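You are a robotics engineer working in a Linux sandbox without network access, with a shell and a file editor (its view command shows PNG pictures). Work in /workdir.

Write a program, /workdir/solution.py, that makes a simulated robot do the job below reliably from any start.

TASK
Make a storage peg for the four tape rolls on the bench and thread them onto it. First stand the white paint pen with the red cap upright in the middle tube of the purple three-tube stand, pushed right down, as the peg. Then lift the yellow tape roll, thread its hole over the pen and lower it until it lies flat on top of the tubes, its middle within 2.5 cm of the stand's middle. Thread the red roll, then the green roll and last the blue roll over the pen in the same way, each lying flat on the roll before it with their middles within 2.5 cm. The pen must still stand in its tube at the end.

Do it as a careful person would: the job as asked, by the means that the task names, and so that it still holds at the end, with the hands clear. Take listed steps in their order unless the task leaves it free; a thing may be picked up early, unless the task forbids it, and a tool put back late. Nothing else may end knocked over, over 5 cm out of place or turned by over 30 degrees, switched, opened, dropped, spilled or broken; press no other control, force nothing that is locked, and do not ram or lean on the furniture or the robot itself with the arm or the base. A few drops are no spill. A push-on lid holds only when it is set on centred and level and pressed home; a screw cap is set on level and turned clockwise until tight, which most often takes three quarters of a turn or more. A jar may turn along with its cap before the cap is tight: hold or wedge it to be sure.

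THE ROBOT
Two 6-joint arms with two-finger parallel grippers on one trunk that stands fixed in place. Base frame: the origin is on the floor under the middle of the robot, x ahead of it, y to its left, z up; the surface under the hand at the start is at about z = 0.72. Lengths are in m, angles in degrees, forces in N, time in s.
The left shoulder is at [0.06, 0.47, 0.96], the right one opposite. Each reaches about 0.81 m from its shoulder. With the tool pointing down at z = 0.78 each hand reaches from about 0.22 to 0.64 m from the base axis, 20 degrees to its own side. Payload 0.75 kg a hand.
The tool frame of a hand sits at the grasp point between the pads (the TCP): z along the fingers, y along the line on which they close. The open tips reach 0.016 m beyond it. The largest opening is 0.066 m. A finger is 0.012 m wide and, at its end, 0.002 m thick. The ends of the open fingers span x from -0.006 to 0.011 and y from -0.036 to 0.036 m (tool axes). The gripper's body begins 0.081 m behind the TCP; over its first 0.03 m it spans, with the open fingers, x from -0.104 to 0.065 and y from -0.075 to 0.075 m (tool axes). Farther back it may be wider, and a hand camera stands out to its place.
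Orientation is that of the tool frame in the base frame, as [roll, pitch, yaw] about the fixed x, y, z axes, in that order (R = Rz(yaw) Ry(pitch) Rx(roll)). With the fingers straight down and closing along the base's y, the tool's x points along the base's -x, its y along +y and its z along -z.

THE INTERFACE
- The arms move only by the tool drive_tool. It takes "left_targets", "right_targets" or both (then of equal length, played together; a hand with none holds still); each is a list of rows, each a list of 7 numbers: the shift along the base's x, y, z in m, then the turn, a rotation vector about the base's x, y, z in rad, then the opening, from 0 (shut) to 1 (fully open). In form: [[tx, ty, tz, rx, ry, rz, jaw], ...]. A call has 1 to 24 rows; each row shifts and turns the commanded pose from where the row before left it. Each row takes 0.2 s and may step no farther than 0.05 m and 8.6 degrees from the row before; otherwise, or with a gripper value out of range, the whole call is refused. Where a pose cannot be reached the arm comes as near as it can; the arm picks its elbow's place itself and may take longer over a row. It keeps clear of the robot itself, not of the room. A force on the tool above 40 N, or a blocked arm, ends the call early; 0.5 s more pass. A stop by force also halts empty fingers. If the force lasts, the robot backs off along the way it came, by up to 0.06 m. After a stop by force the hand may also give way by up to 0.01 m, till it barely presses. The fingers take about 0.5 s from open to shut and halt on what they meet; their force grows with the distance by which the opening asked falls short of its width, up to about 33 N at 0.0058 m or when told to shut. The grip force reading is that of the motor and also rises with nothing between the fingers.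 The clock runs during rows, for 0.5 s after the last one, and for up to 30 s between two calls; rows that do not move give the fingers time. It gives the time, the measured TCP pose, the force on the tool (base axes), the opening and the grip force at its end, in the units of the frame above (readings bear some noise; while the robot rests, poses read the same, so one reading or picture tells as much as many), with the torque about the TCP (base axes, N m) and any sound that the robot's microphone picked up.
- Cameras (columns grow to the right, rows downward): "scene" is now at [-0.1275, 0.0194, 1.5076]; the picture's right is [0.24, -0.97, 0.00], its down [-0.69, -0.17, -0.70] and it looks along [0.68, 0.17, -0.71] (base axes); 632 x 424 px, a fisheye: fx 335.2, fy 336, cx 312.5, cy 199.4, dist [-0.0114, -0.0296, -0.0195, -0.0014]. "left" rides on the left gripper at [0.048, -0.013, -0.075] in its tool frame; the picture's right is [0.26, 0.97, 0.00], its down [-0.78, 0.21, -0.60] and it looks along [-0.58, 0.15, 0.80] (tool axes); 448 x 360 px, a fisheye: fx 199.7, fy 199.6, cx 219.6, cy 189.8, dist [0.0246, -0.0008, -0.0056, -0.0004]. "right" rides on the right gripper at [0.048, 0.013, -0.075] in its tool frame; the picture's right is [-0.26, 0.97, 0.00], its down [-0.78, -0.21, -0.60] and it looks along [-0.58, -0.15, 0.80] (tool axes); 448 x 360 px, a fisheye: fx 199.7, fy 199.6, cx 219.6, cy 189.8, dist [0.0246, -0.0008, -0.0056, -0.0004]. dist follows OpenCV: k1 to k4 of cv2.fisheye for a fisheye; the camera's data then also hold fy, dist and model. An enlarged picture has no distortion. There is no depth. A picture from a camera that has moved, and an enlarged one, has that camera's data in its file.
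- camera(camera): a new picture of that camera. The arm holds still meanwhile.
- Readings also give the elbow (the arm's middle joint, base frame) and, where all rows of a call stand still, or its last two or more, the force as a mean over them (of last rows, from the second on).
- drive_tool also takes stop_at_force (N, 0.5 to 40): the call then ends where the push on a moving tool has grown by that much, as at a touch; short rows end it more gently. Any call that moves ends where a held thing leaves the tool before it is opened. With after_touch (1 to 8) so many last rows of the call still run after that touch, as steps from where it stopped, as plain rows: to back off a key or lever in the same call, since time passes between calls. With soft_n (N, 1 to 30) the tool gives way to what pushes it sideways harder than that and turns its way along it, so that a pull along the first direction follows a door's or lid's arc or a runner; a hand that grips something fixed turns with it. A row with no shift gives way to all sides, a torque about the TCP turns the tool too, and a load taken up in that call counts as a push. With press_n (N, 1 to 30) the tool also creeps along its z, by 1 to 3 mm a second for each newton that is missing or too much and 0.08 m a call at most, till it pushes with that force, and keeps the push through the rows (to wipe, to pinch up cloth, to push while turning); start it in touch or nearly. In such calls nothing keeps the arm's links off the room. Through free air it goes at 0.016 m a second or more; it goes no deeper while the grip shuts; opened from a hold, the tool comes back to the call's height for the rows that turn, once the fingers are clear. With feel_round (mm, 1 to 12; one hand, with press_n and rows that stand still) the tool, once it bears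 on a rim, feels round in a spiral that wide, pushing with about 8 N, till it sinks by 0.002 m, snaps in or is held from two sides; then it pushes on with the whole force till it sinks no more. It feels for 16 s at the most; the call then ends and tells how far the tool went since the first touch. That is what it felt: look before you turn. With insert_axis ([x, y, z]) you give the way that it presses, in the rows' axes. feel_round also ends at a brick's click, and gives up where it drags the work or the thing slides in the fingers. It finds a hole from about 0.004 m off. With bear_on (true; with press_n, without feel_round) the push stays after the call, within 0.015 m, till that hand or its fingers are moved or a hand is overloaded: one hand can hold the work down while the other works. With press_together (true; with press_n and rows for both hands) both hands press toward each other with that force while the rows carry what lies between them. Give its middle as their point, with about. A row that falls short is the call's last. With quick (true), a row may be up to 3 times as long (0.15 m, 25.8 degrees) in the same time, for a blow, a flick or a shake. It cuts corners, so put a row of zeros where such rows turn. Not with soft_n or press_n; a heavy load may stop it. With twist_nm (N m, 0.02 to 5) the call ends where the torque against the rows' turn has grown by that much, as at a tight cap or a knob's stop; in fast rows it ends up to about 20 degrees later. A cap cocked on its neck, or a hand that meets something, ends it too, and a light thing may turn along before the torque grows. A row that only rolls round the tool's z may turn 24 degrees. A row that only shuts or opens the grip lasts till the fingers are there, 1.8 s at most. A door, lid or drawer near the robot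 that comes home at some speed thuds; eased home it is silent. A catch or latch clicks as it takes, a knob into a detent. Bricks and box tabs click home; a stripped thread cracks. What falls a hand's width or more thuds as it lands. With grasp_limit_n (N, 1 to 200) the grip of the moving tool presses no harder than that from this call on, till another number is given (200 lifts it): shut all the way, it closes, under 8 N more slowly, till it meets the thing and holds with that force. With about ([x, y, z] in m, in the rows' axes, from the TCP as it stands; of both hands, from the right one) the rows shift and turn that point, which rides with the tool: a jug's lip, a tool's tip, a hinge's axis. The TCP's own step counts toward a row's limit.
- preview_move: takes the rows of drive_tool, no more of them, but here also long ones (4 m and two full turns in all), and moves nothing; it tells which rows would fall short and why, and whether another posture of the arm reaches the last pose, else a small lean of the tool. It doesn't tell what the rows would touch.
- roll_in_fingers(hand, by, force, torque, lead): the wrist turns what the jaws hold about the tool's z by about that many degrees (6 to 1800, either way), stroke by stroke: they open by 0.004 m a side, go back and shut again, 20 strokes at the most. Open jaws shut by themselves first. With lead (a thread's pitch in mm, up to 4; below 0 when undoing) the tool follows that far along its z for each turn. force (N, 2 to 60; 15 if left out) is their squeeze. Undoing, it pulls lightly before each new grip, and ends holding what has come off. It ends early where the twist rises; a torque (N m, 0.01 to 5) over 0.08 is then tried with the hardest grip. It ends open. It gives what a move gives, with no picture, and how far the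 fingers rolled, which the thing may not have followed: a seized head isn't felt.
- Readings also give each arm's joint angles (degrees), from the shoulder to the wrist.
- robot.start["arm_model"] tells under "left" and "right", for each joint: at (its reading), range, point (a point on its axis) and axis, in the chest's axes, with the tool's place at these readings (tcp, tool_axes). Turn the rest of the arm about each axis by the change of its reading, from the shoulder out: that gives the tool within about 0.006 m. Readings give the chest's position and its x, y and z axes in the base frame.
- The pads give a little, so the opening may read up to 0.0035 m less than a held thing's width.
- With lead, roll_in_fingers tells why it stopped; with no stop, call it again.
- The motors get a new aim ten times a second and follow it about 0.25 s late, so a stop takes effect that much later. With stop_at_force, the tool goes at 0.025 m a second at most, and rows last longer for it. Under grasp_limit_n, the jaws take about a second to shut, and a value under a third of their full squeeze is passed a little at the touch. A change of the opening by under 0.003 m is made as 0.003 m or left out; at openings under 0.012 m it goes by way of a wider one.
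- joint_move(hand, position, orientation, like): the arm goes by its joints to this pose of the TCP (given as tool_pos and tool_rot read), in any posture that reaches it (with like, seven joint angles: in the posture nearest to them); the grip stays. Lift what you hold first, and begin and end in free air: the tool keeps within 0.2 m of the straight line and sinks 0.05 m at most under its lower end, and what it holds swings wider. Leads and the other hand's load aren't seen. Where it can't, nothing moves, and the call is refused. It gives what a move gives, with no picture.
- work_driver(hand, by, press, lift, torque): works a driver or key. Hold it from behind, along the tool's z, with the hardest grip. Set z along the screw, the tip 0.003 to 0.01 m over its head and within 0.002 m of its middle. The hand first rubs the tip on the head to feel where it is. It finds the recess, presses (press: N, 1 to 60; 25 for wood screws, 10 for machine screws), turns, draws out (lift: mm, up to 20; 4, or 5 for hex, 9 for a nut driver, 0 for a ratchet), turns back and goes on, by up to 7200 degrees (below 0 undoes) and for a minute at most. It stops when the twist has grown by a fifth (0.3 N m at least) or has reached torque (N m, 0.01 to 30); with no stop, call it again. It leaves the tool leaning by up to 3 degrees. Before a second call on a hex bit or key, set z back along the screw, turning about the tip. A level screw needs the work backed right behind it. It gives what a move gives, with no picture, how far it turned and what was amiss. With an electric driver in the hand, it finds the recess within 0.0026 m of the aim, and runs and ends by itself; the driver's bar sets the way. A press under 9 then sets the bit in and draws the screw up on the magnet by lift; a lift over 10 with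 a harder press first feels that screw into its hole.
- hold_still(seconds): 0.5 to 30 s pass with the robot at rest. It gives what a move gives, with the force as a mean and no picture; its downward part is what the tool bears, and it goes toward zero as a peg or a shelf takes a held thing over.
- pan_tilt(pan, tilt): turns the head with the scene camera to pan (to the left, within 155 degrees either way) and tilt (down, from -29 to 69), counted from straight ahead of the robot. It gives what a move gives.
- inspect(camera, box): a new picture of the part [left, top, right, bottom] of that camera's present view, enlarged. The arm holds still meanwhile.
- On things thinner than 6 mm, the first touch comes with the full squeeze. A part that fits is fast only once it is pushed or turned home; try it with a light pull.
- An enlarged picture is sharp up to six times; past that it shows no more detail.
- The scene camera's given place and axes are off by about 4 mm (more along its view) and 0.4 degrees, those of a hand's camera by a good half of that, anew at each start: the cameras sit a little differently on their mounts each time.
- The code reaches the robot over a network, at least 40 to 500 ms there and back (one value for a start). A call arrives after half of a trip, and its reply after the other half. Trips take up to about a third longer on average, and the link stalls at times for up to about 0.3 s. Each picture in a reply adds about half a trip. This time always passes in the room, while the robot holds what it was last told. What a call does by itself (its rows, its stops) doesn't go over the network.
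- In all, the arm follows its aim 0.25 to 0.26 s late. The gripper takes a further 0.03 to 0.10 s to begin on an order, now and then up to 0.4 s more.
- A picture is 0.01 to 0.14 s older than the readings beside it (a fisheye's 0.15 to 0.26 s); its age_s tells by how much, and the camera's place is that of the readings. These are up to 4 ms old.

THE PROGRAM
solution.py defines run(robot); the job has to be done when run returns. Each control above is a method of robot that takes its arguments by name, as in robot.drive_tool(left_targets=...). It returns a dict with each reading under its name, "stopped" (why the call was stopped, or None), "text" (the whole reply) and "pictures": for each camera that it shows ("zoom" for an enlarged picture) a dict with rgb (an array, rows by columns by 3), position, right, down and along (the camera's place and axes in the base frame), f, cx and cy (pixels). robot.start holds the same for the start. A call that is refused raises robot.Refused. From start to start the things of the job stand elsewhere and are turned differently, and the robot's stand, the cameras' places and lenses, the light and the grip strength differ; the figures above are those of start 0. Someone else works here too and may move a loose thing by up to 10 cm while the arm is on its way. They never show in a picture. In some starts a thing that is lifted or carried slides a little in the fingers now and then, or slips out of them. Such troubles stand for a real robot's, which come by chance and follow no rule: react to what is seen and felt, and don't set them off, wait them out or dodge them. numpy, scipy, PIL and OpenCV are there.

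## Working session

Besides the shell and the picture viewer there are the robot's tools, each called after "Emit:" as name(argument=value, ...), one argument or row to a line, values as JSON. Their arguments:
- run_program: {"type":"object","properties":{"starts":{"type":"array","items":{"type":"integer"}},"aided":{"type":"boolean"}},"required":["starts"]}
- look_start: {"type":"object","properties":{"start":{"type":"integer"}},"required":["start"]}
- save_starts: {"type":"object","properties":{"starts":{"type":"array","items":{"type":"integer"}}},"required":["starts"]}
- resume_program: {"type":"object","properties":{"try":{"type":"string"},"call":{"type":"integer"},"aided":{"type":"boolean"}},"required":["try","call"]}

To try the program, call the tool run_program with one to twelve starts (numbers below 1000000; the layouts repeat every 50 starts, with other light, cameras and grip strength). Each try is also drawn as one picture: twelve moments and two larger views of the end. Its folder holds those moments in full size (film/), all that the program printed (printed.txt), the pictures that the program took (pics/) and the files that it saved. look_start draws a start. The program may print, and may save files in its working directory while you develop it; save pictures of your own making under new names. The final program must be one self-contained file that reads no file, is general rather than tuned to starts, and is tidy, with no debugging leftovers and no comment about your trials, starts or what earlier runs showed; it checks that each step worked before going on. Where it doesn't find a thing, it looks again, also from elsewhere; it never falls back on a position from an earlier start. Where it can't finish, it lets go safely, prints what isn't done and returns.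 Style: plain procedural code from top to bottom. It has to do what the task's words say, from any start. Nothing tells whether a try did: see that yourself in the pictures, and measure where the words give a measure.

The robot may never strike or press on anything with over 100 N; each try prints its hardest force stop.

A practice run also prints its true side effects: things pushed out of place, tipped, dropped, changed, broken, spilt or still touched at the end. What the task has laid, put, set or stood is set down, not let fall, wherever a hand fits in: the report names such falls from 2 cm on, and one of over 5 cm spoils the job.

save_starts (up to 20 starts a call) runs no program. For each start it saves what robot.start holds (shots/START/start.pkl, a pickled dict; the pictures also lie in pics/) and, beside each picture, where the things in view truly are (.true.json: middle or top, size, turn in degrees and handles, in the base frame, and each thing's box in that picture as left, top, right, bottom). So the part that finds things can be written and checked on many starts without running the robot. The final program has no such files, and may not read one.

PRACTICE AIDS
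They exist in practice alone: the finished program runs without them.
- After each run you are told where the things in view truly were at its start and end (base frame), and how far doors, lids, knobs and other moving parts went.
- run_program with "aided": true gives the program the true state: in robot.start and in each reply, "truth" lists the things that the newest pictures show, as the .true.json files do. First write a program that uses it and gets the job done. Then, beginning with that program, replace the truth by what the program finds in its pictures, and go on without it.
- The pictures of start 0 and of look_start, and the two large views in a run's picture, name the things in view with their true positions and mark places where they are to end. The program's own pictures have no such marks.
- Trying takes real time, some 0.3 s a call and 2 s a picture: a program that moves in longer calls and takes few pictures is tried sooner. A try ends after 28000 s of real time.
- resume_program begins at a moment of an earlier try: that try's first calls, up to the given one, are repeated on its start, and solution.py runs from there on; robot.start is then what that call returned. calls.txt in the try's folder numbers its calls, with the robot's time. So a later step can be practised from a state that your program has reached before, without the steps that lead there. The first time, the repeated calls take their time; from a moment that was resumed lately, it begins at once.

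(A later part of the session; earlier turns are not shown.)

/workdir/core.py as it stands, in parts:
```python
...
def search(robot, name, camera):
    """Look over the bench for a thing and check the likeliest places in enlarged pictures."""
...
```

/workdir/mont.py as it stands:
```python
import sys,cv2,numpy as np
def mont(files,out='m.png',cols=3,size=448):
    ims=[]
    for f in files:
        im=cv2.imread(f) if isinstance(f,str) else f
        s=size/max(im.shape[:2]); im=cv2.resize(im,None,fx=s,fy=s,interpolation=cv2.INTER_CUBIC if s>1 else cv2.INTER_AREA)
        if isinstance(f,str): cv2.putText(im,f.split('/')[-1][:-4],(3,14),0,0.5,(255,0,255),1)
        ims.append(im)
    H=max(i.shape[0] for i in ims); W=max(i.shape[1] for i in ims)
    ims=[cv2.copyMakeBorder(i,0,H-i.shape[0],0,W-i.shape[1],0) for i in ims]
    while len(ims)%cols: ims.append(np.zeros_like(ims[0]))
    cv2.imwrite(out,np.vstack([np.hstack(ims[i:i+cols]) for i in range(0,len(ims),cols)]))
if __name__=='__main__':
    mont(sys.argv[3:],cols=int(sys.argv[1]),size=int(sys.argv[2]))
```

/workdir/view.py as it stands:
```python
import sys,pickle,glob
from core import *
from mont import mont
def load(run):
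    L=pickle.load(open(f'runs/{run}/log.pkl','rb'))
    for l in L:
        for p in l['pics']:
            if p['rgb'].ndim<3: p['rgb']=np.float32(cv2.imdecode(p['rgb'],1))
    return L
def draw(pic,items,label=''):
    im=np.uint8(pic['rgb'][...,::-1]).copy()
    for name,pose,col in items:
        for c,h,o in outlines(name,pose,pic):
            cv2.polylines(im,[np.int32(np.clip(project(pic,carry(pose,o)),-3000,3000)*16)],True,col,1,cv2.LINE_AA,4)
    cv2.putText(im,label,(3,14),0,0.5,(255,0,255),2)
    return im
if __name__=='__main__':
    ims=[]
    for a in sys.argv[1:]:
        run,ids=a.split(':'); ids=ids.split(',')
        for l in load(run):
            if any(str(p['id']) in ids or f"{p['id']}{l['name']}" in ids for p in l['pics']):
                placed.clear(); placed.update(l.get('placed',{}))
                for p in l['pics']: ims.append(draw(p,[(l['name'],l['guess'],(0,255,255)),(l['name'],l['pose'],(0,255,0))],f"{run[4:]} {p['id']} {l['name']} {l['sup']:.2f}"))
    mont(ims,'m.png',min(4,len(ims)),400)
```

View /workdir/runs/036_start89/film.png

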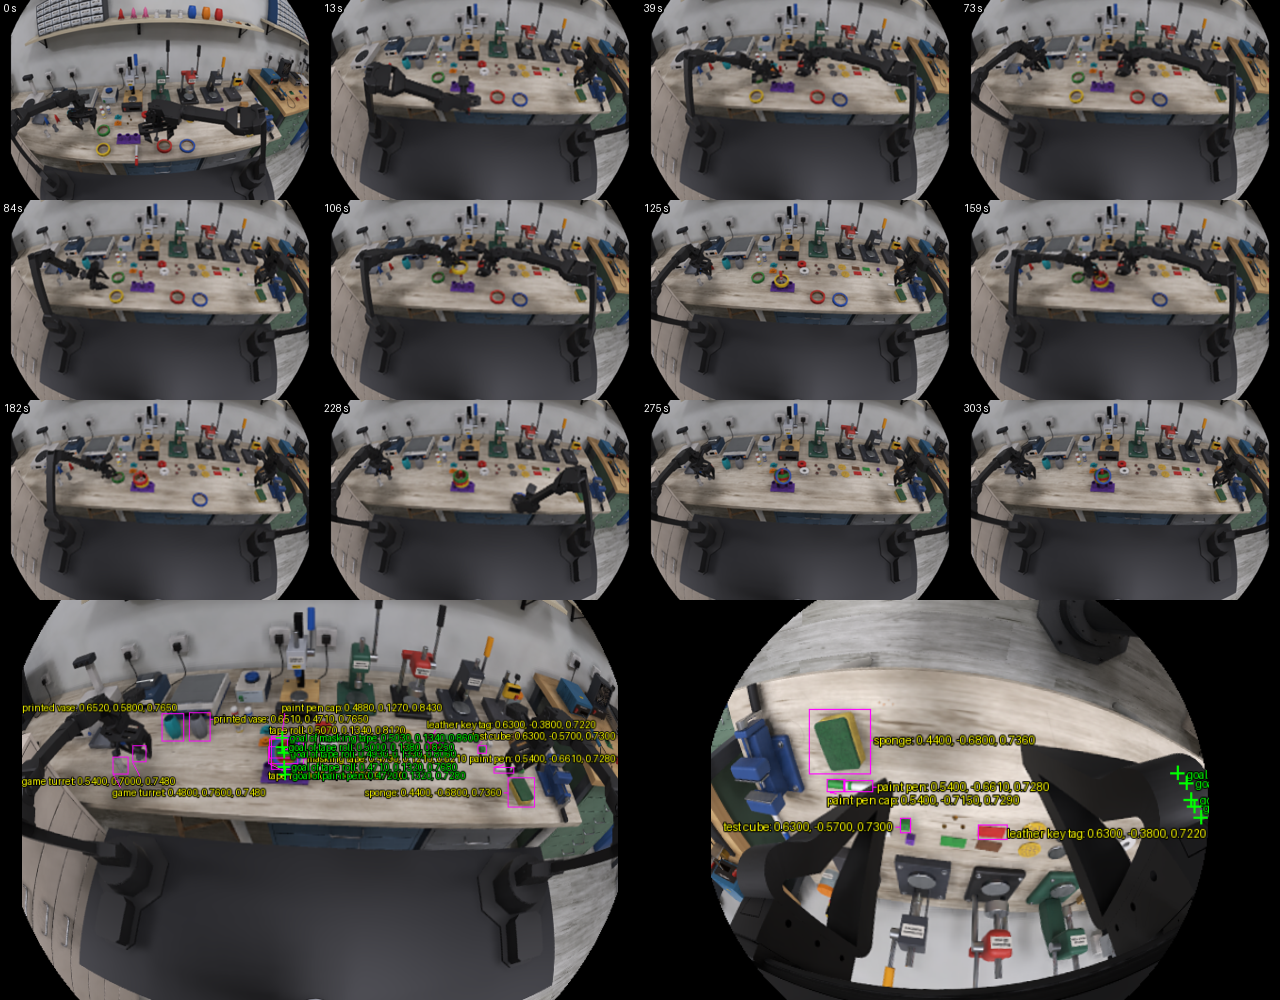

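```bash
cd /workdir && cat > t24.py <<'E'
import glob,re,sys,numpy as np
np.set_printoptions(precision=1,suppress=True,linewidth=200)
rows=[]
for d in sorted(sum([glob.glob(f'runs/{r}_start*') for r in sys.argv[1:]],[])):
    L=open(d+'/printed.txt').read().split('\n')
    name=None
    for i,l in enumerate(L):
        m=re.match(r">lower \['(\w+)', '(\w+)'",l)
        if m: name,hand=m.groups()
        if l.startswith('<lower True') and name!='pen':
            def P(l): 
                m=re.match(r"   #(\d+) t\S+ (\w) n(\d+) p(\[.*?\]) q(\[.*?\]) F(\[.*?\]) w(\S+)",l)
                if m and m.group(2)==hand[0]: return np.array(eval(m.group(4)))*1000,eval(m.group(5)),np.array(eval(m.group(6))),float(m.group(7))
            before=[P(x) for x in L[:i] if P(x)][-2:]
            j=next(k for k in range(i,len(L)) if L[k].startswith('<bring'))
            after=[P(x) for x in L[i:j] if P(x)]
            me=[x for x in L[:i] if x.startswith('MEASURE')][-1]
            off=np.array(re.search(r'off \[(.*?)\]',me).group(1).split(),float)
            me2=[x for x in L[j:] if x.startswith('MEASURE')][0]
            off2=np.array(re.search(r'off \[(.*?)\]',me2).group(1).split(),float)
            p0=before[-1][0]
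            rows.append((off[2],f"{d[5:]} {name:6s} {hand[0]} h{off[2]:4.1f} last{p0-before[0][0]} F{before[-1][2]} d1{after[0][0]-p0} dN{after[-2][0]-p0} Fz{after[-2][2][2]} out{after[-1][0]-after[-2][0]} shift{(off2-off)[:2]}"))
for h,r in sorted(rows): print(r)
E
python3 t24.py 035 036
```

```text
035_start64 red    r h-1.9 last[ 1.1 -0.5 -2.7] F[-13.  -11.5   5.2] d1[0.8 0.2 0. ] dN[1.3 0.3 0.2] Fz5.4 out[-4.8 -8.7 51.8] shift[-1.3 -0.3]
035_start64 yellow r h-0.6 last[ 0.5 -1.  -7.1] F[-12.7 -10.6   6.1] d1[-0.1  0.3  0.6] dN[ 0.2 -0.1 -0.1] Fz0.4 out[-1.8 -8.7 54. ] shift[-1.4 -0.8]
036_start61 yellow l h-0.6 last[ 3.9  0.  -7.4] F[-13.9   7.6   6.9] d1[ 1.1 -0.6  0. ] dN[ 1.3 -0.7  0. ] Fz6.7 out[-4.3 10.  45.1] shift[ 0.1 -0.7]
035_start81 yellow l h-0.5 last[-0.6  0.  -8. ] F[-8.4  9.6  6.8] d1[ 1.2 -2.4  1. ] dN[ 1.3 -2.7  1.1] Fz3.6 out[-11.5   7.3  46. ] shift[-0.2 -0.5]
035_start84 yellow l h-0.3 last[-1.  -0.3 -7.9] F[-14.9  11.2   6.6] d1[ 0.2  0.6 -0.9] dN[ 0.2  1.1 -1.4] Fz-0.5 out[-1.3  9.6 50.9] shift[-0.2 -0.4]
036_start50 yellow l h-0.2 last[-1.3  0.  -3.6] F[-15.6   9.1   6.6] d1[-0.2 -1.2 -0.2] dN[-0.5 -1.5 -0.1] Fz6.1 out[-2.4 10.2 49.7] shift[ 0.  -0.6]
036_start66 yellow l h-0.1 last[-0.6  0.  -6.8] F[-13.3  12.2   4.2] d1[ 0.2 -1.1  0.4] dN[ 0.3 -0.4  0.3] Fz-0.4 out[-1.5  9.1 52. ] shift[ 0.2 -0.5]
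035_start87 yellow l h-0.0 last[-4.2  0.3 -7.2] F[ 3.6 -2.9  3.9] d1[-0.6 -0.1 -0.8] dN[-1.   0.  -1.3] Fz5.1 out[-0.6  7.9 53.5] shift[-0.8 -0.7]
036_start53 yellow l h-0.0 last[-2.4  1.9 -3.1] F[ 7.6 -5.7  3.5] d1[-3.   1.8 -2.7] dN[-3.4  2.5 -3.6] Fz3.6 out[-3.1  8.9 49.7] shift[-3.2  2.9]
036_start60 green  l h-0.0 last[-0.3 -0.7 -0.1] F[-19.3  17.5   3. ] d1[-0.3 -1.7 -0.1] dN[-0.3 -2.2  0.2] Fz1.4 out[-5.7  4.7 53.7] shift[-0.3 -0.5]
036_start60 yellow l h 0.0 last[-1.5  2.1 -3.4] F[-20.7  16.    6.7] d1[ 0.3  0.4 -0.1] dN[ 0.2 -0.5  0.3] Fz-0.7 out[-6.1  9.5 49.1] shift[-0.1 -0.2]
035_start75 blue   r h 0.1 last[ 1.6 -2.4 -2.4] F[5.2 5.3 5. ] d1[ 0.1 -1.   0. ] dN[ 0.1 -1.1  0.1] Fz0.2 out[ -2.6 -10.   46.2] shift[-1.7 -1.4]
036_start60 red    r h 0.1 last[ 1.2  1.6 -0.5] F[-19.  -15.2   4. ] d1[0.  0.7 0.1] dN[-0.3  1.5  0.1] Fz3.4 out[-1.6 -3.1 55.1] shift[-0.1  0.1]
035_start75 yellow l h 0.2 last[ 1.9  0.6 -6.3] F[-14.1  12.4   6.7] d1[ 0.2  0.1 -0.1] dN[ 0.3  0.1 -0.1] Fz1.1 out[-2.9 10.1 49.8] shift[-0.3  0. ]
035_start81 blue   r h 0.2 last[ 0.8 -0.6 -0.4] F[-18.3 -13.9   2.7] d1[0.7 0.  0.1] dN[-0.2  0.3  0. ] Fz-0.4 out[-1.1 -8.2 53.3] shift[ 0.2 -0.3]
035_start86 blue   r h 0.2 last[-2.5  0.9 -6.9] F[2.2 0.2 6.3] d1[-0.7 -0.2 -1.2] dN[-0.7 -0.4 -1.7] Fz3.8 out[-5.3 -6.1 49.3] shift[-7.6 -1. ]
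036_start53 red    l h 0.2 last[-2.   1.5 -9.1] F[-11.1   7.6   4.4] d1[-0.2  0.4 -1.1] dN[-0.5  0.3 -2.4] Fz3.9 out[-2.3  8.1 51.2] shift[ 0.2 -0.1]
036_start56 blue   r h 0.2 last[-1.4  1.1 -6. ] F[4.4 0.8 5.5] d1[-1.   0.4 -0.6] dN[-1.3 -0.5 -1.4] Fz-0.3 out[-1.4 -9.4 49. ] shift[-0.5  0.3]
036_start59 blue   r h 0.2 last[-1.6  0.2 -5.9] F[-12.  -21.4   6.1] d1[-0.3  0.3 -0.5] dN[-0.6  1.2 -0.6] Fz5.8 out[-8.5 -6.  48.3] shift[-1.9  0.2]
036_start60 blue   r h 0.2 last[-3.  -0.8 -7.4] F[3.4 3.  4.1] d1[-0.1 -0.3 -1.7] dN[ 0.5 -0.6 -2.2] Fz4.3 out[-1.5 -6.2 54.5] shift[-2.  -0.5]
035_start70 red    r h 0.3 last[ 0.8 -1.4 -4.5] F[-18.   -9.4   4.3] d1[ 0.5 -0.9 -0.7] dN[ 0.9 -1.1 -0.7] Fz3.0 out[-3.5 -9.3 49.5] shift[ 0.4 -0.3]
035_start84 red    r h 0.3 last[-2.6 -1.1 -3.4] F[5.5 4.  2.5] d1[-3.7 -1.7 -3.9] dN[-3.9 -1.8 -4.2] Fz3.0 out[ 0.3 -7.1 53.8] shift[-4.3 -6.8]
035_start85 blue   r h 0.3 last[ 0.7 -1.2 -0.8] F[14.4 12.7 -2.7] d1[ 0.  -1.4 -0.4] dN[ 0.8 -2.6 -1. ] Fz-4.1 out[-3.5 -8.9 48.5] shift[-2.5 -0.9]
036_start53 blue   r h 0.3 last[-0.4 -2.6 -7.7] F[1.5 3.7 3.9] d1[ 1.2 -0.7 -0.6] dN[ 1.2 -0.4 -1.2] Fz2.8 out[-6.2 -6.1 53. ] shift[0.3 0. ]
036_start89 blue   r h 0.3 last[-1.7 -2.4 -4.9] F[11.2 17.4  4.4] d1[ 0.1 -1.5 -2.6] dN[ 0.4 -3.9 -4.4] Fz3.5 out[-5.6 -6.6 49.6] shift[ 7.2 -6. ]
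036_start89 green  l h 0.3 last[ 2.4 -2.1 -4. ] F[-13.5   7.    5.8] d1[ 0.3 -0.3  0. ] dN[ 0.9 -0.9  0.1] Fz4.3 out[-5.5 10.6 46.5] shift[-0.4 -1.4]
035_start81 red    r h 0.4 last[ 0.9 -1.6 -0.7] F[13.9 10.7 -5.8] d1[-0.3 -0.3  0. ] dN[-0.4  0.1  0.2] Fz-0.2 out[-5.7 -6.2 51.8] shift[-1.7  0. ]
036_start50 blue   r h 0.4 last[-1.6  0.7 -7.5] F[3.6 2.1 5.3] d1[ 0.5 -0.5 -0.3] dN[ 0.   0.1 -0.1] Fz0.8 out[-6.9 -6.4 47.9] shift[-2.4  2. ]
036_start56 yellow r h 0.4 last[-1.7  2.5 -5.5] F[-10.3  -8.6   6.3] d1[ 0.   0.5 -0.3] dN[ 0.   0.5 -0.3] Fz1.3 out[ -2.8 -11.1  48.1] shift[-0.3  0.1]
036_start61 red    l h 0.4 last[ 2.2  0.1 -0.7] F[-16.3   8.2   4.6] d1[ 0.2  0.7 -0.5] dN[ 0.6 -0.1  0.2] Fz3.6 out[-2.4  9.9 50. ] shift[0.3 0.4]
036_start63 red    r h 0.4 last[-0.9 -0.2 -2.5] F[3.7 2.3 5.2] d1[-0.2  0.3  0. ] dN[-0.3 -0.1 -0.4] Fz0.1 out[ -3.8 -10.9  47.9] shift[-0.3 -0.2]
036_start88 blue   r h 0.4 last[-3.3  0.3 -5.5] F[4.6 3.2 4.3] d1[-0.6  0.6 -1. ] dN[-1.9 -0.6 -3.5] Fz3.8 out[ -2.  -10.   47.5] shift[-1.  0.]
035_start75 green  l h 0.5 last[-0.4  0.7 -3.8] F[-9.6  8.6  4.6] d1[-0.5  0.2 -0.5] dN[-0.9 -0.3  0.2] Fz1.8 out[-3.2 10.3 44. ] shift[-0.1 -0.4]
036_start59 red    l h 0.5 last[-1.3 -0.2 -3.2] F[ 7.3 -1.2  3. ] d1[-1.  -0.3 -0.4] dN[-0.8 -0.7  0.1] Fz0.7 out[-1.4  9.3 51.6] shift[-0.7 -0.7]
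035_start64 blue   r h 0.6 last[ 2.  -1.6 -3.3] F[-14.6 -12.3   3.3] d1[-0.2 -1.1 -0.9] dN[ 0.1 -1.  -0.6] Fz-1.6 out[-0.1 -9.2 48.2] shift[ 0.5 -0.8]
035_start87 blue   r h 0.6 last[ 0.2  0.6 -5.8] F[-16.5 -12.2   4.9] d1[ 0.5 -0.3 -0.1] dN[ 0.8 -0.7 -0.3] Fz0.7 out[-3.8 -7.7 48.3] shift[-0.1  0.1]
036_start63 blue   r h 0.6 last[ 4.2 -0.9 -2.2] F[-16.4  -8.1   3.5] d1[0.  0.7 0.7] dN[-0.4  0.  -0.1] Fz0.3 out[-1.1 -8.  48.7] shift[0.8 0.5]
035_start70 blue   r h 0.7 last[-1.1 -0.8 -8.5] F[5.  2.1 5.6] d1[-0.7 -0.7 -1.9] dN[ 0.4 -1.  -2.2] Fz4.2 out[-5.2 -8.5 50.6] shift[-0.5  0.1]
035_start84 blue   r h 0.7 last[-0.3 -1.1 -8. ] F[2.6 0.8 4.4] d1[ 0.6 -0.1 -0.8] dN[ 0.4  0.  -1.2] Fz5.1 out[-3.9 -8.2 51.2] shift[-4.7 -0.1]
035_start85 red    r h 0.7 last[ 2.6 -2.3 -7.9] F[-14.7  -9.2   5.2] d1[-0.1  0.2 -0.1] dN[ 0.1  0.4 -0.1] Fz5.4 out[-2.1 -9.4 48. ] shift[0.3 0.4]
036_start59 green  l h 0.7 last[-1.9  0.6 -5. ] F[ 5.3 -1.1  5.5] d1[-0.8 -0.3 -0.4] dN[-0.8 -0.4 -0.3] Fz0.0 out[-1.9 10.9 48.8] shift[-2.  -0.2]
036_start88 yellow l h 0.7 last[-1.9  0.3 -0.7] F[ 9.4 -9.8 -9.2] d1[-1.2  0.3 -0.3] dN[-1.5  0.6 -0.5] Fz-7.6 out[ 1.4  9.5 51.5] shift[-0.6  0. ]
035_start64 green  l h 0.8 last[ 1.7 -0.5 -0.6] F[-12.8  11.    5.1] d1[ 1.2 -0.3 -0.8] dN[ 1.7 -0.6 -0.3] Fz3.3 out[-4.6  9.5 47.1] shift[-0.2 -1.3]
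036_start56 red    r h 0.8 last[-1.8  1.1 -7.1] F[2.6 2.1 4.9] d1[-0.1  0.2  0. ] dN[-0.1  0.3  0.1] Fz1.6 out[ -2.6 -10.4  47.9] shift[-0.2  0.2]
036_start63 green  l h 0.8 last[-1.7  2.4 -6.3] F[ 2.4 -0.9  3.9] d1[ 0.1  0.5 -0.9] dN[ 0.3  0.5 -1.4] Fz3.5 out[-7.1  5.6 54.8] shift[-1.4 -0.1]
035_start84 green  l h 0.9 last[-2.2  0.8 -5.5] F[ 2.4 -0.5  5.4] d1[-0.4 -0.8  0.2] dN[-1.1 -0.1 -0.6] Fz0.0 out[-0.7  7.5 49.4] shift[-3.3  1.1]
035_start85 green  l h 0.9 last[ 2.  -1.7  0.3] F[-16.   12.8   3.7] d1[ 0.2 -0.4  0.5] dN[ 0.1  0.2 -1.3] Fz3.3 out[-1.4  9.3 50.8] shift[ 0.7 -0.3]
035_start86 red    r h 0.9 last[ 0.7 -1.6 -3.9] F[-13.2  -7.4   5.3] d1[0.4 0.5 0.8] dN[0.4 0.3 0.5] Fz3.9 out[ -3.7 -10.6  45.5] shift[0.5 0.2]
036_start66 green  l h 0.9 last[-1.8 -0.4 -7.7] F[ 2.  -1.4  5.7] d1[-0.1 -0.6  0.4] dN[-0.1 -0.6  0.5] Fz-0.6 out[-0.3 10.9 49.7] shift[-0.1 -1.2]
036_start66 red    r h 0.9 last[ 0.6  3.9 -4.5] F[-11.8 -11.4   4.4] d1[0.9 1.3 0. ] dN[ 0.9  1.7 -0.2] Fz3.2 out[ -3.6 -10.1  49.9] shift[0.  0.8]
035_start81 green  l h 1.0 last[-1.4 -1.9 -5.9] F[ 1.6 -1.2  4.8] d1[-0.2  0.3 -0.9] dN[ 0.2  0.7 -2.3] Fz3.0 out[-3.2  8.3 50.6] shift[ 0.1 -0.4]
035_start86 yellow l h 1.0 last[-0.3  0.1 -5.1] F[ 3.4 -3.5  4.1] d1[-0.2 -0.4 -0.3] dN[-0.3  0.4 -1. ] Fz0.9 out[-2.4  9.  49.6] shift[-1.   0.6]
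036_start66 blue   r h 1.0 last[2.5 1.6 0.5] F[-5.3 -5.1  4.8] d1[ 0.5 -0.1 -0.3] dN[ 0.7  0.2 -0.9] Fz2.6 out[ -3.  -10.3  48.2] shift[-0.1 -0.3]
036_start88 green  l h 1.0 last[ 1.5 -2.6 -7.2] F[-12.3  10.7   6. ] d1[ 0.3  0.3 -0.3] dN[ 0.6 -0.8  0.8] Fz0.5 out[ 1.2  9.9 50.2] shift[ 0.7 -0.3]
035_start86 green  l h 1.1 last[-2.3  0.9 -6.8] F[ 0.3 -0.3  4.8] d1[-0.8  0.6 -1.2] dN[-1.   0.1 -0.7] Fz-0.2 out[-2.1  7.8 48.8] shift[-0.4 -0.2]
036_start56 green  l h 1.1 last[ 0.  -1.7 -8.1] F[ 0.8 -2.3  6. ] d1[ 0.5  0.5 -0.9] dN[ 0.4  0.8 -1.4] Fz3.3 out[-2.7  7.6 50.9] shift[-0.4 -0.2]
036_start61 blue   r h 1.1 last[-2.8 -0.9 -4.9] F[14.4 21.1 -5.4] d1[-1.2  1.2 -0.1] dN[-0.4  0.2 -0.2] Fz-6.2 out[-8.5 -6.4 53.4] shift[-1.4  0. ]
036_start63 yellow r h 1.1 last[-0.9 -0.8 -5.9] F[-12.   -7.7   6.1] d1[0.4 0.4 0.4] dN[0.2 0.4 0.4] Fz0.5 out[-3.4 -9.  48.6] shift[-0.4 -0.3]
035_start70 green  l h 1.3 last[0.4 0.4 0. ] F[-16.3  17.2   2.5] d1[ 0.6  1.4 -0.5] dN[ 1.4  1.9 -1.2] Fz3.8 out[-4.3  6.5 54.4] shift[0.7 1.2]
035_start85 yellow l h 1.3 last[ 1.7  1.5 -0.8] F[ 4.4 -3.5  3.8] d1[ 0.1  0.8 -0.7] dN[ 0.2  1.  -0.9] Fz-0.6 out[-1.9  9.3 50.9] shift[0.1 0.9]
035_start75 red    r h 1.4 last[ 0.7  0.8 -3.7] F[-13.3  -9.4   5.9] d1[ 0.7 -0.3 -0.3] dN[ 0.7 -0.2 -0.3] Fz0.2 out[ -2.2 -10.   47.4] shift[ 0.5 -0.1]
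036_start50 red    l h 1.5 last[ -1.   -0.7 -10.3] F[-15.   10.    4.6] d1[-0.3 -0.4 -0.2] dN[ 0.2 -1.2  0. ] Fz2.2 out[-5.1  8.5 49.3] shift[ 0.1 -0.8]
036_start53 green  l h 1.5 last[-1.2  1.2 -5.4] F[-7.4  4.7  3.3] d1[ 0.1  0.4 -0.9] dN[ 0.1  0.4 -1. ] Fz2.8 out[-6.6  7.9 47.6] shift[-0.5 -0.2]
035_start87 red    r h 1.6 last[-1.   0.1 -5.3] F[4.  2.1 3.3] d1[-1.2 -0.4 -1.1] dN[-1.2  0.  -0.7] Fz1.6 out[-2.7 -8.7 49.6] shift[-1.2 -0.1]
036_start59 yellow l h 1.6 last[ 0.3 -0.4 -3.5] F[ 5.6 -3.8  5.3] d1[-0.5  0.  -0.7] dN[-0.3  0.  -0.8] Fz1.1 out[-2.2  4.8 53.8] shift[ 0.  -0.1]
036_start88 red    r h 1.6 last[-0.1  0.5 -5.5] F[-6.4 -5.8  5. ] d1[ 0.4  0.7 -0.5] dN[ 1.2  0.5 -0.3] Fz5.0 out[-1.6 -8.5 50.3] shift[0.2 0.6]
035_start70 yellow l h 1.8 last[ 3.   0.2 -3.4] F[-14.4  19.    6.1] d1[1.1 0.8 0.6] dN[1.3 0.9 1.6] Fz6.4 out[-6.1  5.2 52.1] shift[ 0.9 -0.5]
036_start50 green  l h 1.9 last[-2.8 -1.1 -4.3] F[ 4.1 -1.2  4.5] d1[-2.2 -0.9 -1.9] dN[-2.  -0.6 -2.6] Fz3.6 out[-2.5  7.4 51.9] shift[-1.1 -0.9]
036_start61 green  l h 1.9 last[-2.6 -0.2 -6.3] F[-12.2   8.3   4.1] d1[ 0.  -1.3  0.4] dN[ 0.2 -1.3  0.2] Fz3.2 out[-4.2 11.8 44.4] shift[-0.4 -0.7]
036_start89 yellow l h 1.9 last[ 1.6 -1.1 -1.4] F[-11.8   5.8   5.9] d1[ 0.   0.  -0.8] dN[ 0.3 -0.1 -0.6] Fz4.9 out[-4.2 10.5 47. ] shift[ 0.2 -0.6]
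035_start87 green  l h 2.5 last[-1.1 -0.5 -6.1] F[ 2.9 -2.9  6.8] d1[-1.  -0.1 -0.6] dN[-1.2 -1.4  0.8] Fz-0.4 out[-3.   9.  49.3] shift[-0.5 -0.7]
036_start89 red    l h 2.6 last[-0.9  1.7 -1.4] F[12.6 -7.6 -6.8] d1[0.6 0.  0.4] dN[0.7 0.5 0.3] Fz-6.5 out[-4.4  9.  50.1] shift[-0.2  1.1]
```

```bash
cd /workdir && awk '{ if (match($0,/^   #[0-9]+/)) n=substr($0,5,RLENGTH-4)+0; if (n>=100 && n<=180) print }' runs/036_start56/printed.txt | cut -c1-190 | grep -v "^   #" ; python3 view.py 036_start56:113,114,118,119,121,123,124,125
```

```text
 [102] locate yellow sup 0.91 [266.  142.4 727.2] ax[-0.1 -0.3 57.3] d[ 0.9 -2.4  2.1 -0.3  0.1 -2.9]
<pick_up True
>bring ['yellow', 'left'] call 109
>lower ['yellow', 'left'] call 112
 [114] locate stand sup 0.93 [401.8 -70.9 719.3] ax[-0.1  0.4 57.3] d[ 0.1  0.1  0.2 -0.   0.  -0.1]
 [115] locate stand sup 0.84 [397.8 -64.4 717.8] ax[ 1.8 -0.5 57.3] d[-4.   6.5 -1.5  0.8  1.9 -1.5]
MEASURE [114, 115] yellow sup 0.59 off [ -0.1   6.6 135.2] ax [3.9 1.7] dguess [0.  5.4 3.6] tilt 4 ERR [-0.1  1.6  1.2]
 [117] locate stand sup 0.93 [401.5 -70.9 719.5] ax[-0.1  0.4 57.3] d[-0.3 -0.   0.2 -0.  -0.  -0. ]
 [118] locate stand sup 0.84 [397.7 -64.5 717.8] ax[ 1.8 -0.5 57.3] d[-3.7  6.4 -1.7  0.8  1.9 -1.5]
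MEASURE [117, 118] yellow sup 0.63 off [ -1.4  -0.8 117.9] ax [ 0.1 -0.1] dguess [-0.   0.9 -1. ] tilt 0 ERR [-0.4  1.2  0.9]
 [121] locate stand sup 0.42 REJECTED [403.3 -71.5 717.2] ax[-0.1  0.4 57.3] d[ 1.8 -0.6 -2.4 -0.  -0.  -0.1]
 [123] locate stand sup 0.43 REJECTED [403.5 -71.6 716.8] ax[-0.1  0.4 57.3] d[  6.   10.5  -3.2  -0.4  -0.2 -10.2]
 [124] locate stand sup 0.11 REJECTED [ 437.5 -114.5  722.6] ax[-0.   0.  57.3] d[ 7.6  7.4  2.6 -0.  -0.  16. ]
 [125] locate stand sup 0.08 REJECTED [ 397.2 -120.2  756.3] ax[ 0.1  0.  57.3] d[ 51.9 -23.2  36.3  -0.    0.1   2.6]
 locate yellow no pictures
<lower False
>lay_down ['left', 0.92] call 125
<lay_down None
<bring False
>check ['yellow', 'right'] call 137
 [138] locate stand sup 0.92 [401.6 -71.  719.2] ax[-0.1  0.4 57.3] d[ 0.1 -0.1 -0.3 -0.1 -0.  -0. ]
 [139] locate stand sup 0.84 [397.9 -64.5 718.2] ax[ 1.8 -0.5 57.3] d[-3.7  6.5 -1.   0.9  1.9 -1.5]
MEASURE [138, 139] yellow sup 0.00 REJECTED off [-67.3  51.1  83. ] ax [-0.1  0. ] dguess [-67.3  51.1  83. ] tilt 0 ERR [ 64.7 122.1 131. ]
<check [False, False]
>find ['stand'] call 140
 [142] locate stand sup 0.92 [401.5 -70.9 719.3] ax[-0.1  0.4 57.3] d[-3.5 -3.8 -0.7 -0.4 -0.1 -0.1]
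<find True
>find ['yellow'] call 142
 [144] locate yellow sup 0.81 [278.5 148.6 727.6] ax[ 0.8  0.6 57.3] d[ 1.9 -2.  -2.4 -0.6  0.8 -3.6]
<find True
GRIP yellow right z [0.77, 0.0, -0.64] x [-0.64, 0.0, -0.77] heading 90 cost 5.6
>pick_up ['yellow', 'right', np.int64(90)] call 144
 [147] locate yellow sup 0.99 [274.7 154.3 727.7] ax[ 1.4  0.7 57.3] d[-3.8  5.7  0.1 -0.2  0.6 -4.2]
 [149] locate yellow sup 0.94 [275.6 153.9 727.6] ax[ 1.7  0.7 57.3] d[ 0.9 -0.4 -0.1  0.   0.3 -1.3]
<pick_up True
>bring ['yellow', 'right'] call 155
>lower ['yellow', 'right'] call 157
 [159] locate stand sup 0.93 [401.  -71.  719.9] ax[-0.1  0.4 57.3] d[-0.5 -0.1  0.5 -0.   0.  -0. ]
 [160] locate stand sup 0.85 [390.4 -56.9 707.7] ax[-1.1 -2.5 57.2] d[-10.6  14.1 -12.2   2.9  -0.9  -2.9]
MEASURE [159, 160] yellow sup 0.71 off [  1.8   0.5 146.4] ax [-0.4 -0.9] dguess [ 1.6 -4.1  3.7] tilt 1 ERR [-0.2  1.5  0.4]
 [163] locate stand sup 0.74 [401.5 -71.  719.6] ax[-0.1  0.4 57.3] d[ 0.5  0.1 -0.3 -0.  -0.   0. ]
 [164] locate stand sup 0.54 [390.3 -56.9 707.8] ax[-1.1 -2.5 57.2] d[-11.2  14.1 -11.8   3.   -0.9  -2.9]
MEASURE [163, 164] yellow sup 0.74 off [ 6.7 -3.7  5.2] ax [-0.2  0.1] dguess [ 1.1 -0.7 -1.8] tilt 0 ERR [-0.3  0.3 -0.8]
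 [166] locate stand sup 0.77 [401.5 -71.  719.6] ax[-0.1  0.5 57.3] d[-0.  0.  0. -0. -0. -0.]
 [167] locate stand sup 0.53 [390.4 -56.9 707.9] ax[-1.1 -2.5 57.2] d[-11.1  14.1 -11.7   3.   -0.9  -2.9]
MEASURE [166, 167] yellow sup 0.76 off [ 4.9 -0.9  0.4] ax [-0.   0.2] dguess [-0.1  0.4  0.5] tilt 0 ERR [-0.1  0.1 -0.6]
<lower True
<bring True
>check ['yellow', 'left'] call 171
 [172] locate stand sup 0.78 [401.3 -71.  719.7] ax[-0.1  0.5 57.3] d[-0.2 -0.   0.1  0.  -0.  -0. ]
 [173] locate stand sup 0.54 [390.5 -57.1 707.7] ax[-1.  -2.5 57.2] d[-10.8  13.9 -11.9   3.   -0.9  -2.8]
MEASURE [172, 173] yellow sup 0.85 off [ 4.6 -0.8 -0.2] ax [0.1 0.2] dguess [ 4.6 -0.8 -0.2] tilt 0 ERR [ 0.6  0.2 -0.2]
MEASURE [172, 173] cap sup 1.00 off [-0.  -2.6 -1.3] ax [-0.6  0.4] dguess [ 0.5 -0.1  0. ] TRUE [-1. -3. 61.] tilt 0 ERR [-0.2  1.1 52.7]
<check [np.True_, True]
<put_in_place None
>put_in_place ['red'] call 174
>find ['stand'] call 174
 [176] locate stand sup 0.99 [401.2 -70.8 720.2] ax[-0.5  0.3 57.3] d[-3.7  1.4  0.2 -0.3 -0.5  0. ]
<find True
>find ['red'] call 176
 [178] locate red sup 0.89 [ 270.4 -142.   727.9] ax[ 0.1  0.4 57.3] d[ 1.2 -1.3 -2.1 -0.4  0.1 -1.3]
<find True
GRIP red right z [0.71, 0.0, -0.71] x [-0.71, 0.0, -0.71] heading 90 cost 4.2
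>pick_up ['red', 'right', np.int64(90)] call 178
 [181] locate red sup 0.99 [ 265.7 -135.3  729.2] ax[ 1.9  0.4 57.3] d[-4.7  6.7  1.2 -0.1  1.8 -4.1]
```

```bash
cd /workdir && grep -o "rej-stand#[0-9]*" runs/03[56]_start*/printed.txt | wc -l; grep -h "locate stand.*REJ" runs/0{25,27,28,35,36}_start*/printed.txt | cut -c1-150
```

```text
11
 [134] locate stand sup 0.31 REJECTED [438.6  64.1 694. ] ax[-2.  -0.3 57.3] d[-16.2   8.5 -19.1   0.2  -1.8  -5.3]
 [170] locate stand sup 0.47 REJECTED [439.6  60.9 686.3] ax[-1.4 -0.3 57.3] d[-15.7   5.3 -26.6   0.2  -1.   -4.9]
 [176] locate stand sup 0.43 REJECTED [439.7  60.8 684. ] ax[-1.5 -1.  57.3] d[-15.1   5.2 -29.3   0.8  -1.   -4.9]
 [182] locate stand sup 0.41 REJECTED [439.3  62.1 687.6] ax[-1.2 -0.9 57.3] d[-15.5   6.5 -25.8   0.8  -0.7  -5. ]
 [259] locate stand sup 0.45 REJECTED [439.8  63.1 689.8] ax[-1.1 -1.9 57.3] d[-15.2   7.6 -23.4   1.8  -0.6  -4.8]
 [81] locate stand sup 0.49 REJECTED [489.7  12.3 716.7] ax[-0.2 -0.1 57.3] d[-0.6  0.   0.7 -0.  -0.  -0.1]
 [86] locate stand sup 0.48 REJECTED [489.6  12.3 717. ] ax[-0.2 -0.  57.3] d[ 0.8 -0.  -0.9  0.   0.  -0. ]
 [121] locate stand sup 0.42 REJECTED [403.3 -71.5 717.2] ax[-0.1  0.4 57.3] d[ 1.8 -0.6 -2.4 -0.  -0.  -0.1]
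 [123] locate stand sup 0.43 REJECTED [403.5 -71.6 716.8] ax[-0.1  0.4 57.3] d[  6.   10.5  -3.2  -0.4  -0.2 -10.2]
 [124] locate stand sup 0.11 REJECTED [ 437.5 -114.5  722.6] ax[-0.   0.  57.3] d[ 7.6  7.4  2.6 -0.  -0.  16. ]
 [125] locate stand sup 0.08 REJECTED [ 397.2 -120.2  756.3] ax[ 0.1  0.  57.3] d[ 51.9 -23.2  36.3  -0.    0.1   2.6]
```

View /workdir/m.png

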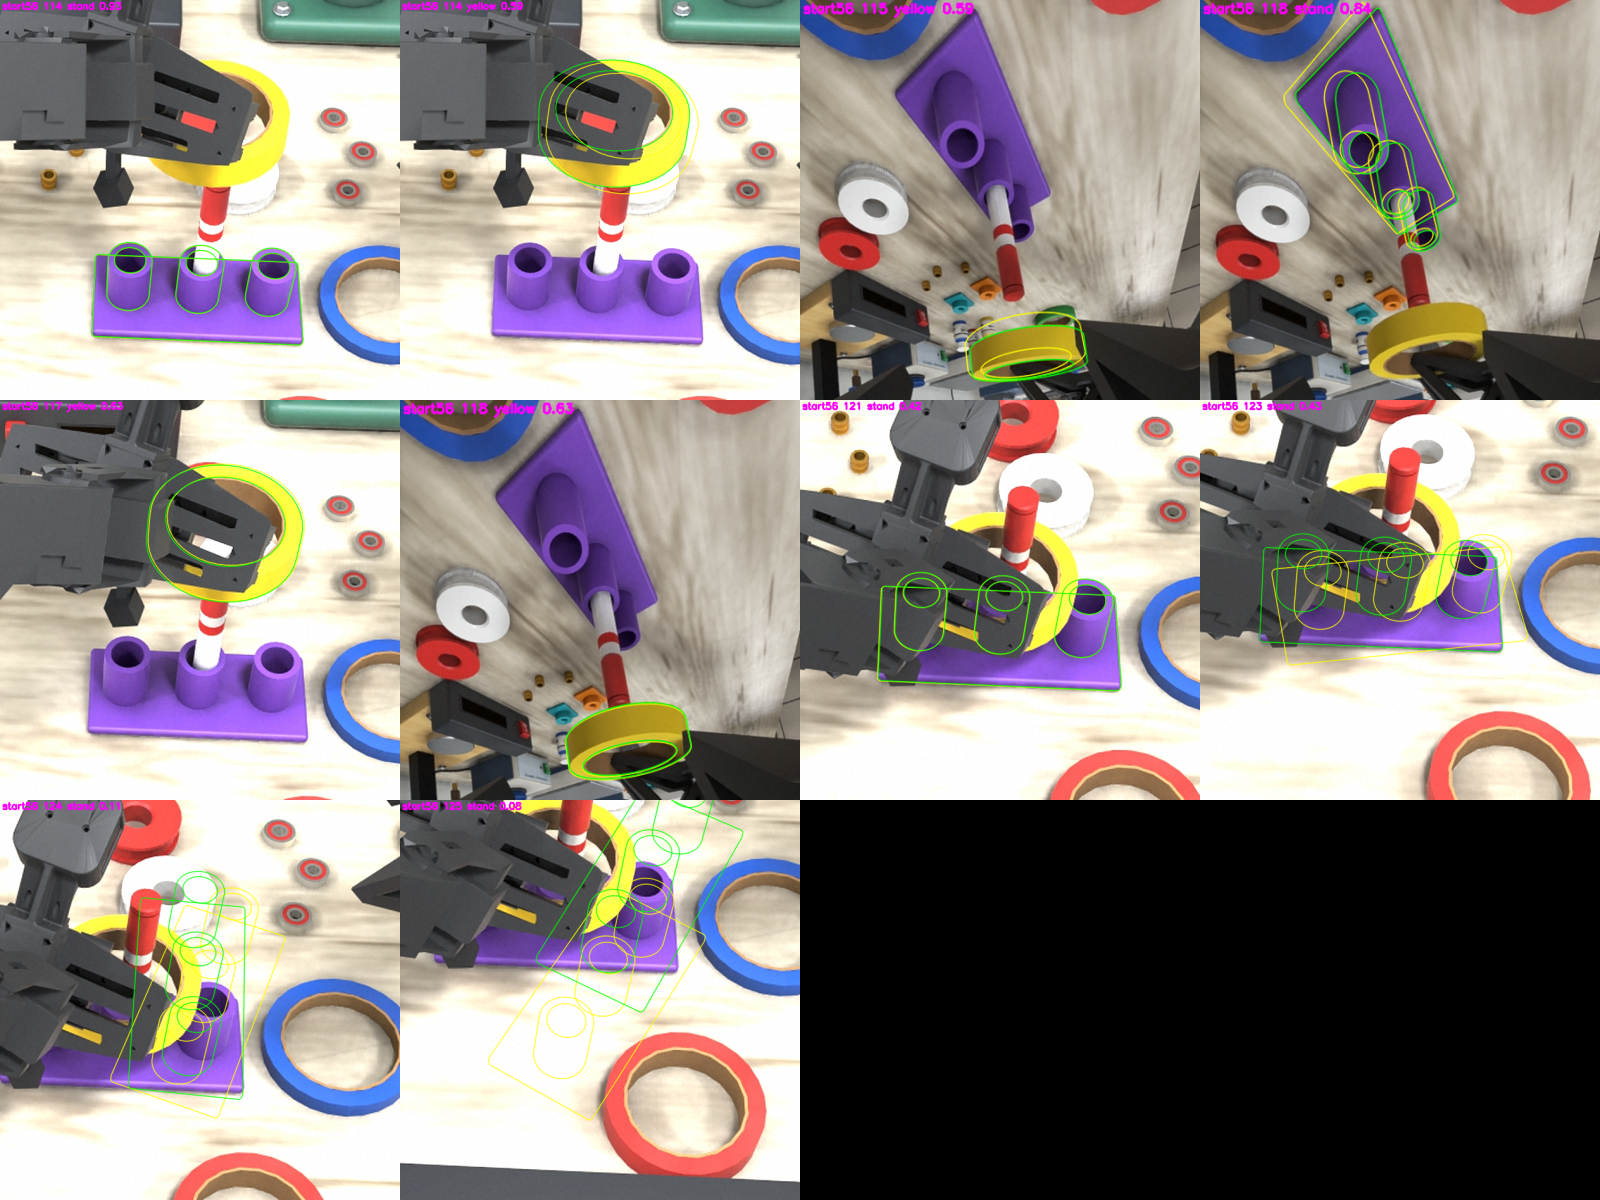

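```bash
cd /workdir && awk '{ if (match($0,/^   #[0-9]+/)) n=substr($0,5,RLENGTH-4)+0; if (n>=72 && n<=100) print }' runs/035_start81/printed.txt | cut -c1-190; python3 - <<'E'
import glob,pickle,numpy as np
for run in ['027','028','035','036']:
    S=[];H=[]
    for d in sorted(glob.glob(f'runs/{run}_start*')):
        L=pickle.load(open(d+'/log.pkl','rb'))
        for l in L:
            if l['name']=='stand' and l['least']==0.5:
                sc=l['pics'][0]['pose'][2,3]>1.3
                (S if sc else H).append((round(l['sup'],2),d[-2:],l['pics'][0]['id'],len(l['placed'])))
    print(run,'scene',sorted(S)[:12]); print(run,'hand',sorted(H)[:12])
E
```

```text
   #72 t119.0 l n4 p[0.5152, 0.0558, 0.9008] q[49, 34, 0, 83, -48, 28, 65] F[-11.7, 12.6, 1.8] w0.0074
   #73 t120.0 l n1 p[0.5176, 0.0576, 0.9005] q[48, 34, 0, 83, -47, 28, 64] F[-11.1, 11.0, 2.2] w0.0074
 [74] locate stand sup 0.94 [489.2  12.5 717.3] ax[-0.1 -0.1 57.3] d[ 0.7  0.1 -0.5 -0.  -0.  -0. ]
 [75] locate stand sup 0.85 [481.2  11.4 718.5] ax[ 1.5 -0.3 57.3] d[-8.1 -1.1  1.2  0.2  1.6 -0.7]
MEASURE [74, 75] yellow sup 0.68 off [  2.9   0.8 118.1] ax [0.2 0. ] dguess [ 1.6  0.2 -1.1] tilt 0 ERR [-1.1 -0.2  0.1]
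   #76 t125.6 l n16 p[0.5169, 0.0613, 0.7918] q[48, 46, 0, 86, -77, 21, 96] F[-8.8, 9.8, 7.5] w0.0072
   #77 t126.7 l n1 p[0.5162, 0.059, 0.7911] q[48, 46, 0, 86, -74, 20, 94] F[-9.9, 10.6, 6.0] w0.0072
 [78] locate stand sup 0.50 [490.3  12.2 716. ] ax[-0.1 -0.1 57.3] d[ 1.1 -0.3 -1.3 -0.  -0.  -0.1]
 [79] locate stand sup 0.56 [480.8  11.2 719.3] ax[ 1.5 -0.5 57.3] d[-9.5 -1.   3.3  0.4  1.6 -0.5]
MEASURE [78, 79] yellow sup 0.67 off [-1.6  2.3  5.3] ax [0.9 0.6] dguess [-1.9 -0.3 -4.6] tilt 1 ERR [-0.6  0.3 -0.7]
   #80 t129.3 l n1 p[0.5202, 0.0583, 0.7943] q[48, 46, 0, 84, -74, 21, 93] F[-7.9, 10.7, 6.8] w0.0072
 [81] locate stand sup 0.49 REJECTED [489.7  12.3 716.7] ax[-0.2 -0.1 57.3] d[-0.6  0.   0.7 -0.  -0.  -0.1]
 [83] locate stand sup 0.47 [488.8  12.3 717.9] ax[-0.2  0.  57.3] d[  9.2  -0.1  -2.1   0.   -0.2 -10.4]
 [84] locate stand sup 0.58 [480.8  11.3 719.2] ax[ 1.5 -0.5 57.3] d[-8.  -1.   1.4  0.5  1.7 -0.4]
MEASURE [81, 84] yellow sup 0.65 off [3.2 1.2 8.5] ax [-0.2  0.2] dguess [-1.1 -0.2  2.6] tilt 0 ERR [-0.8  1.2 -0.5]
   #85 t133.5 l n2 p[0.5196, 0.0583, 0.7863] q[48, 47, 0, 84, -75, 21, 94] F[-8.4, 9.6, 6.8] w0.0072
 [86] locate stand sup 0.48 REJECTED [489.6  12.3 717. ] ax[-0.2 -0.  57.3] d[ 0.8 -0.  -0.9  0.   0.  -0. ]
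 [88] locate stand sup 0.49 [489.4  12.2 717. ] ax[-0.  -0.1 57.3] d[  7.3  -0.2  -3.    0.1  -0.  -10.3]
 [89] locate stand sup 0.54 [480.8  11.3 719.3] ax[ 1.5 -0.5 57.3] d[-8.6 -1.   2.2  0.5  1.6 -0.5]
MEASURE [86, 89] yellow sup 0.67 off [ 2.4  1.4 -0.5] ax [-0.1 -0.2] dguess [ 0.7 -0.1 -1.5] tilt 0 ERR [-0.6  1.4 -0.5]
<lower True
   #90 t137.6 l n2 p[0.5208, 0.0559, 0.7873] q[48, 47, 0, 84, -77, 21, 95] F[-4.2, 4.2, 5.7] w0.0112
   #91 t139.1 l n2 p[0.5209, 0.0556, 0.7874] q[48, 47, 0, 84, -77, 21, 96] F[-1.5, -1.2, 3.6] w0.0173
   #92 t141.6 l n8 p[0.5094, 0.0629, 0.8334] q[49, 40, 0, 87, -64, 23, 83] F[10.6, -12.0, -9.2] w0.0173
<bring True
   #93 t146.6 l n20 p[0.3335, 0.4748, 0.9974] q[-4, -21, 0, 124, 5, 67, -20] F[12.8, 0.4, 1.8] w0.0173
>check ['yellow', 'right'] call 93
 [94] locate stand sup 0.78 [488.8  12.5 717.7] ax[-0.1 -0.1 57.3] d[-0.6  0.3  0.7  0.  -0.   0.2]
 [95] locate stand sup 0.58 [481.   11.3 718.9] ax[ 1.5 -0.5 57.3] d[-7.8 -1.2  1.1  0.4  1.6 -0.6]
   #96 t151.2 r n11 p[0.3299, -0.4811, 0.9857] q[-5, -21, 0, 126, 4, 66, -22] F[11.7, -1.0, 0.8] w0.0655
MEASURE [94, 95] yellow sup 0.91 off [ 2.2  0.9 -0. ] ax [0.3 0. ] dguess [ 2.2  0.9 -0. ] tilt 0 ERR [-0.8 -0.1 -0. ]
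MEASURE [94, 95] cap sup 1.00 off [ 1.7  1.7 -1. ] ax [-0.5 -0.3] dguess [ 0.2  1.8 -0. ] TRUE [ 1.  1. 61.] tilt 0 ERR [-0.4  0.1 53. ]
<check [np.True_, True]
<put_in_place None
>put_in_place ['red'] call 96
>find ['stand'] call 96
 [98] locate stand sup 0.99 [488.9  12.4 717.9] ax[-0.5 -0.1 57.3] d[-3.1 -2.5 -2.1  0.1 -0.5 -0.2]
<find True
>find ['red'] call 98
 [100] locate red sup 1.00 [ 382.3 -156.3  725.4] ax[ 0.1 -0.2 57.3] d[-0.4 -0.9 -4.6  0.2  0.1 -2.7]
<find True
GRIP red right z [0.71, 0.0, -0.71] x [-0.71, 0.0, -0.71] heading -20 cost 2.6
>pick_up ['red', 'right', np.int64(-20)] call 100
027 scene [(np.float64(0.57), '70', 83, 1), (np.float64(0.58), '70', 80, 1), (np.float64(0.65), '64', 92, 0), (np.float64(0.65), '75', 39, 0), (np.float64(0.66), '76', 76, 0), (np.float64(0.67), '70', 43, 0), (np.float64(0.67), '73', 43, 0), (np.float64(0.68), '64', 143, 1), (np.float64(0.68), '72', 43, 0), (np.float64(0.69), '64', 147, 1), (np.float64(0.69), '71', 81, 1), (np.float64(0.69), '72', 110, 1)]
027 hand [(np.float64(0.56), '71', 82, 1), (np.float64(0.56), '75', 92, 1), (np.float64(0.56), '76', 121, 1), (np.float64(0.57), '70', 81, 1), (np.float64(0.57), '71', 87, 1), (np.float64(0.57), '75', 89, 1), (np.float64(0.58), '64', 153, 1), (np.float64(0.58), '70', 84, 1), (np.float64(0.58), '73', 86, 1), (np.float64(0.58), '75', 97, 1), (np.float64(0.59), '64', 148, 1), (np.float64(0.59), '70', 89, 1)]
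028 scene [(np.float64(0.51), '81', 101, 1), (np.float64(0.52), '81', 104, 1), (np.float64(0.55), '70', 97, 1), (np.float64(0.56), '70', 100, 1), (np.float64(0.63), '81', 56, 0), (np.float64(0.64), '75', 40, 0), (np.float64(0.65), '82', 43, 0), (np.float64(0.68), '75', 82, 1), (np.float64(0.68), '79', 100, 0), (np.float64(0.69), '70', 43, 0), (np.float64(0.7), '78', 46, 0), (np.float64(0.71), '75', 79, 1)]
028 hand [(np.float64(0.55), '81', 110, 1), (np.float64(0.56), '81', 102, 1), (np.float64(0.57), '81', 105, 1), (np.float64(0.58), '80', 81, 1), (np.float64(0.58), '82', 80, 1), (np.float64(0.58), '82', 84, 1), (np.float64(0.59), '80', 73, 1), (np.float64(0.59), '80', 76, 1), (np.float64(0.59), '82', 89, 1), (np.float64(0.6), '83', 72, 1), (np.float64(0.61), '79', 133, 1), (np.float64(0.61), '79', 136, 1)]
035 scene [(np.float64(0.48), '81', 86, 1), (np.float64(0.49), '81', 81, 1), (np.float64(0.5), '81', 78, 1), (np.float64(0.57), '70', 84, 1), (np.float64(0.57), '70', 87, 1), (np.float64(0.64), '75', 40, 0), (np.float64(0.64), '86', 43, 0), (np.float64(0.65), '81', 40, 0), (np.float64(0.66), '84', 43, 0), (np.float64(0.67), '64', 81, 0), (np.float64(0.67), '87', 62, 0), (np.float64(0.68), '64', 133, 1)]
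035 hand [(np.float64(0.31), '64', 134, 1), (np.float64(0.41), '64', 182, 2), (np.float64(0.43), '64', 176, 2), (np.float64(0.45), '64', 259, 4), (np.float64(0.47), '64', 170, 2), (np.float64(0.52), '64', 131, 1), (np.float64(0.53), '64', 140, 1), (np.float64(0.54), '81', 89, 1), (np.float64(0.56), '81', 79, 1), (np.float64(0.58), '81', 84, 1), (np.float64(0.58), '81', 95, 1), (np.float64(0.61), '85', 109, 1)]
036 scene [(np.float64(0.42), '56', 121, 1), (np.float64(0.63), '50', 94, 1), (np.float64(0.63), '60', 39, 0), (np.float64(0.64), '50', 88, 1), (np.float64(0.64), '66', 85, 0), (np.float64(0.64), '88', 87, 0), (np.float64(0.65), '50', 52, 0), (np.float64(0.65), '50', 98, 1), (np.float64(0.65), '53', 42, 0), (np.float64(0.66), '53', 88, 1), (np.float64(0.66), '53', 92, 1), (np.float64(0.66), '53', 97, 1)]
036 hand [(np.float64(0.53), '56', 167, 1), (np.float64(0.54), '56', 164, 1), (np.float64(0.54), '56', 173, 1), (np.float64(0.55), '88', 129, 1), (np.float64(0.55), '88', 135, 1), (np.float64(0.56), '60', 78, 1), (np.float64(0.56), '88', 125, 1), (np.float64(0.57), '60', 83, 1), (np.float64(0.58), '60', 90, 1), (np.float64(0.58), '63', 96, 1), (np.float64(0.6), '61', 76, 1), (np.float64(0.6), '66', 122, 1)]
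```

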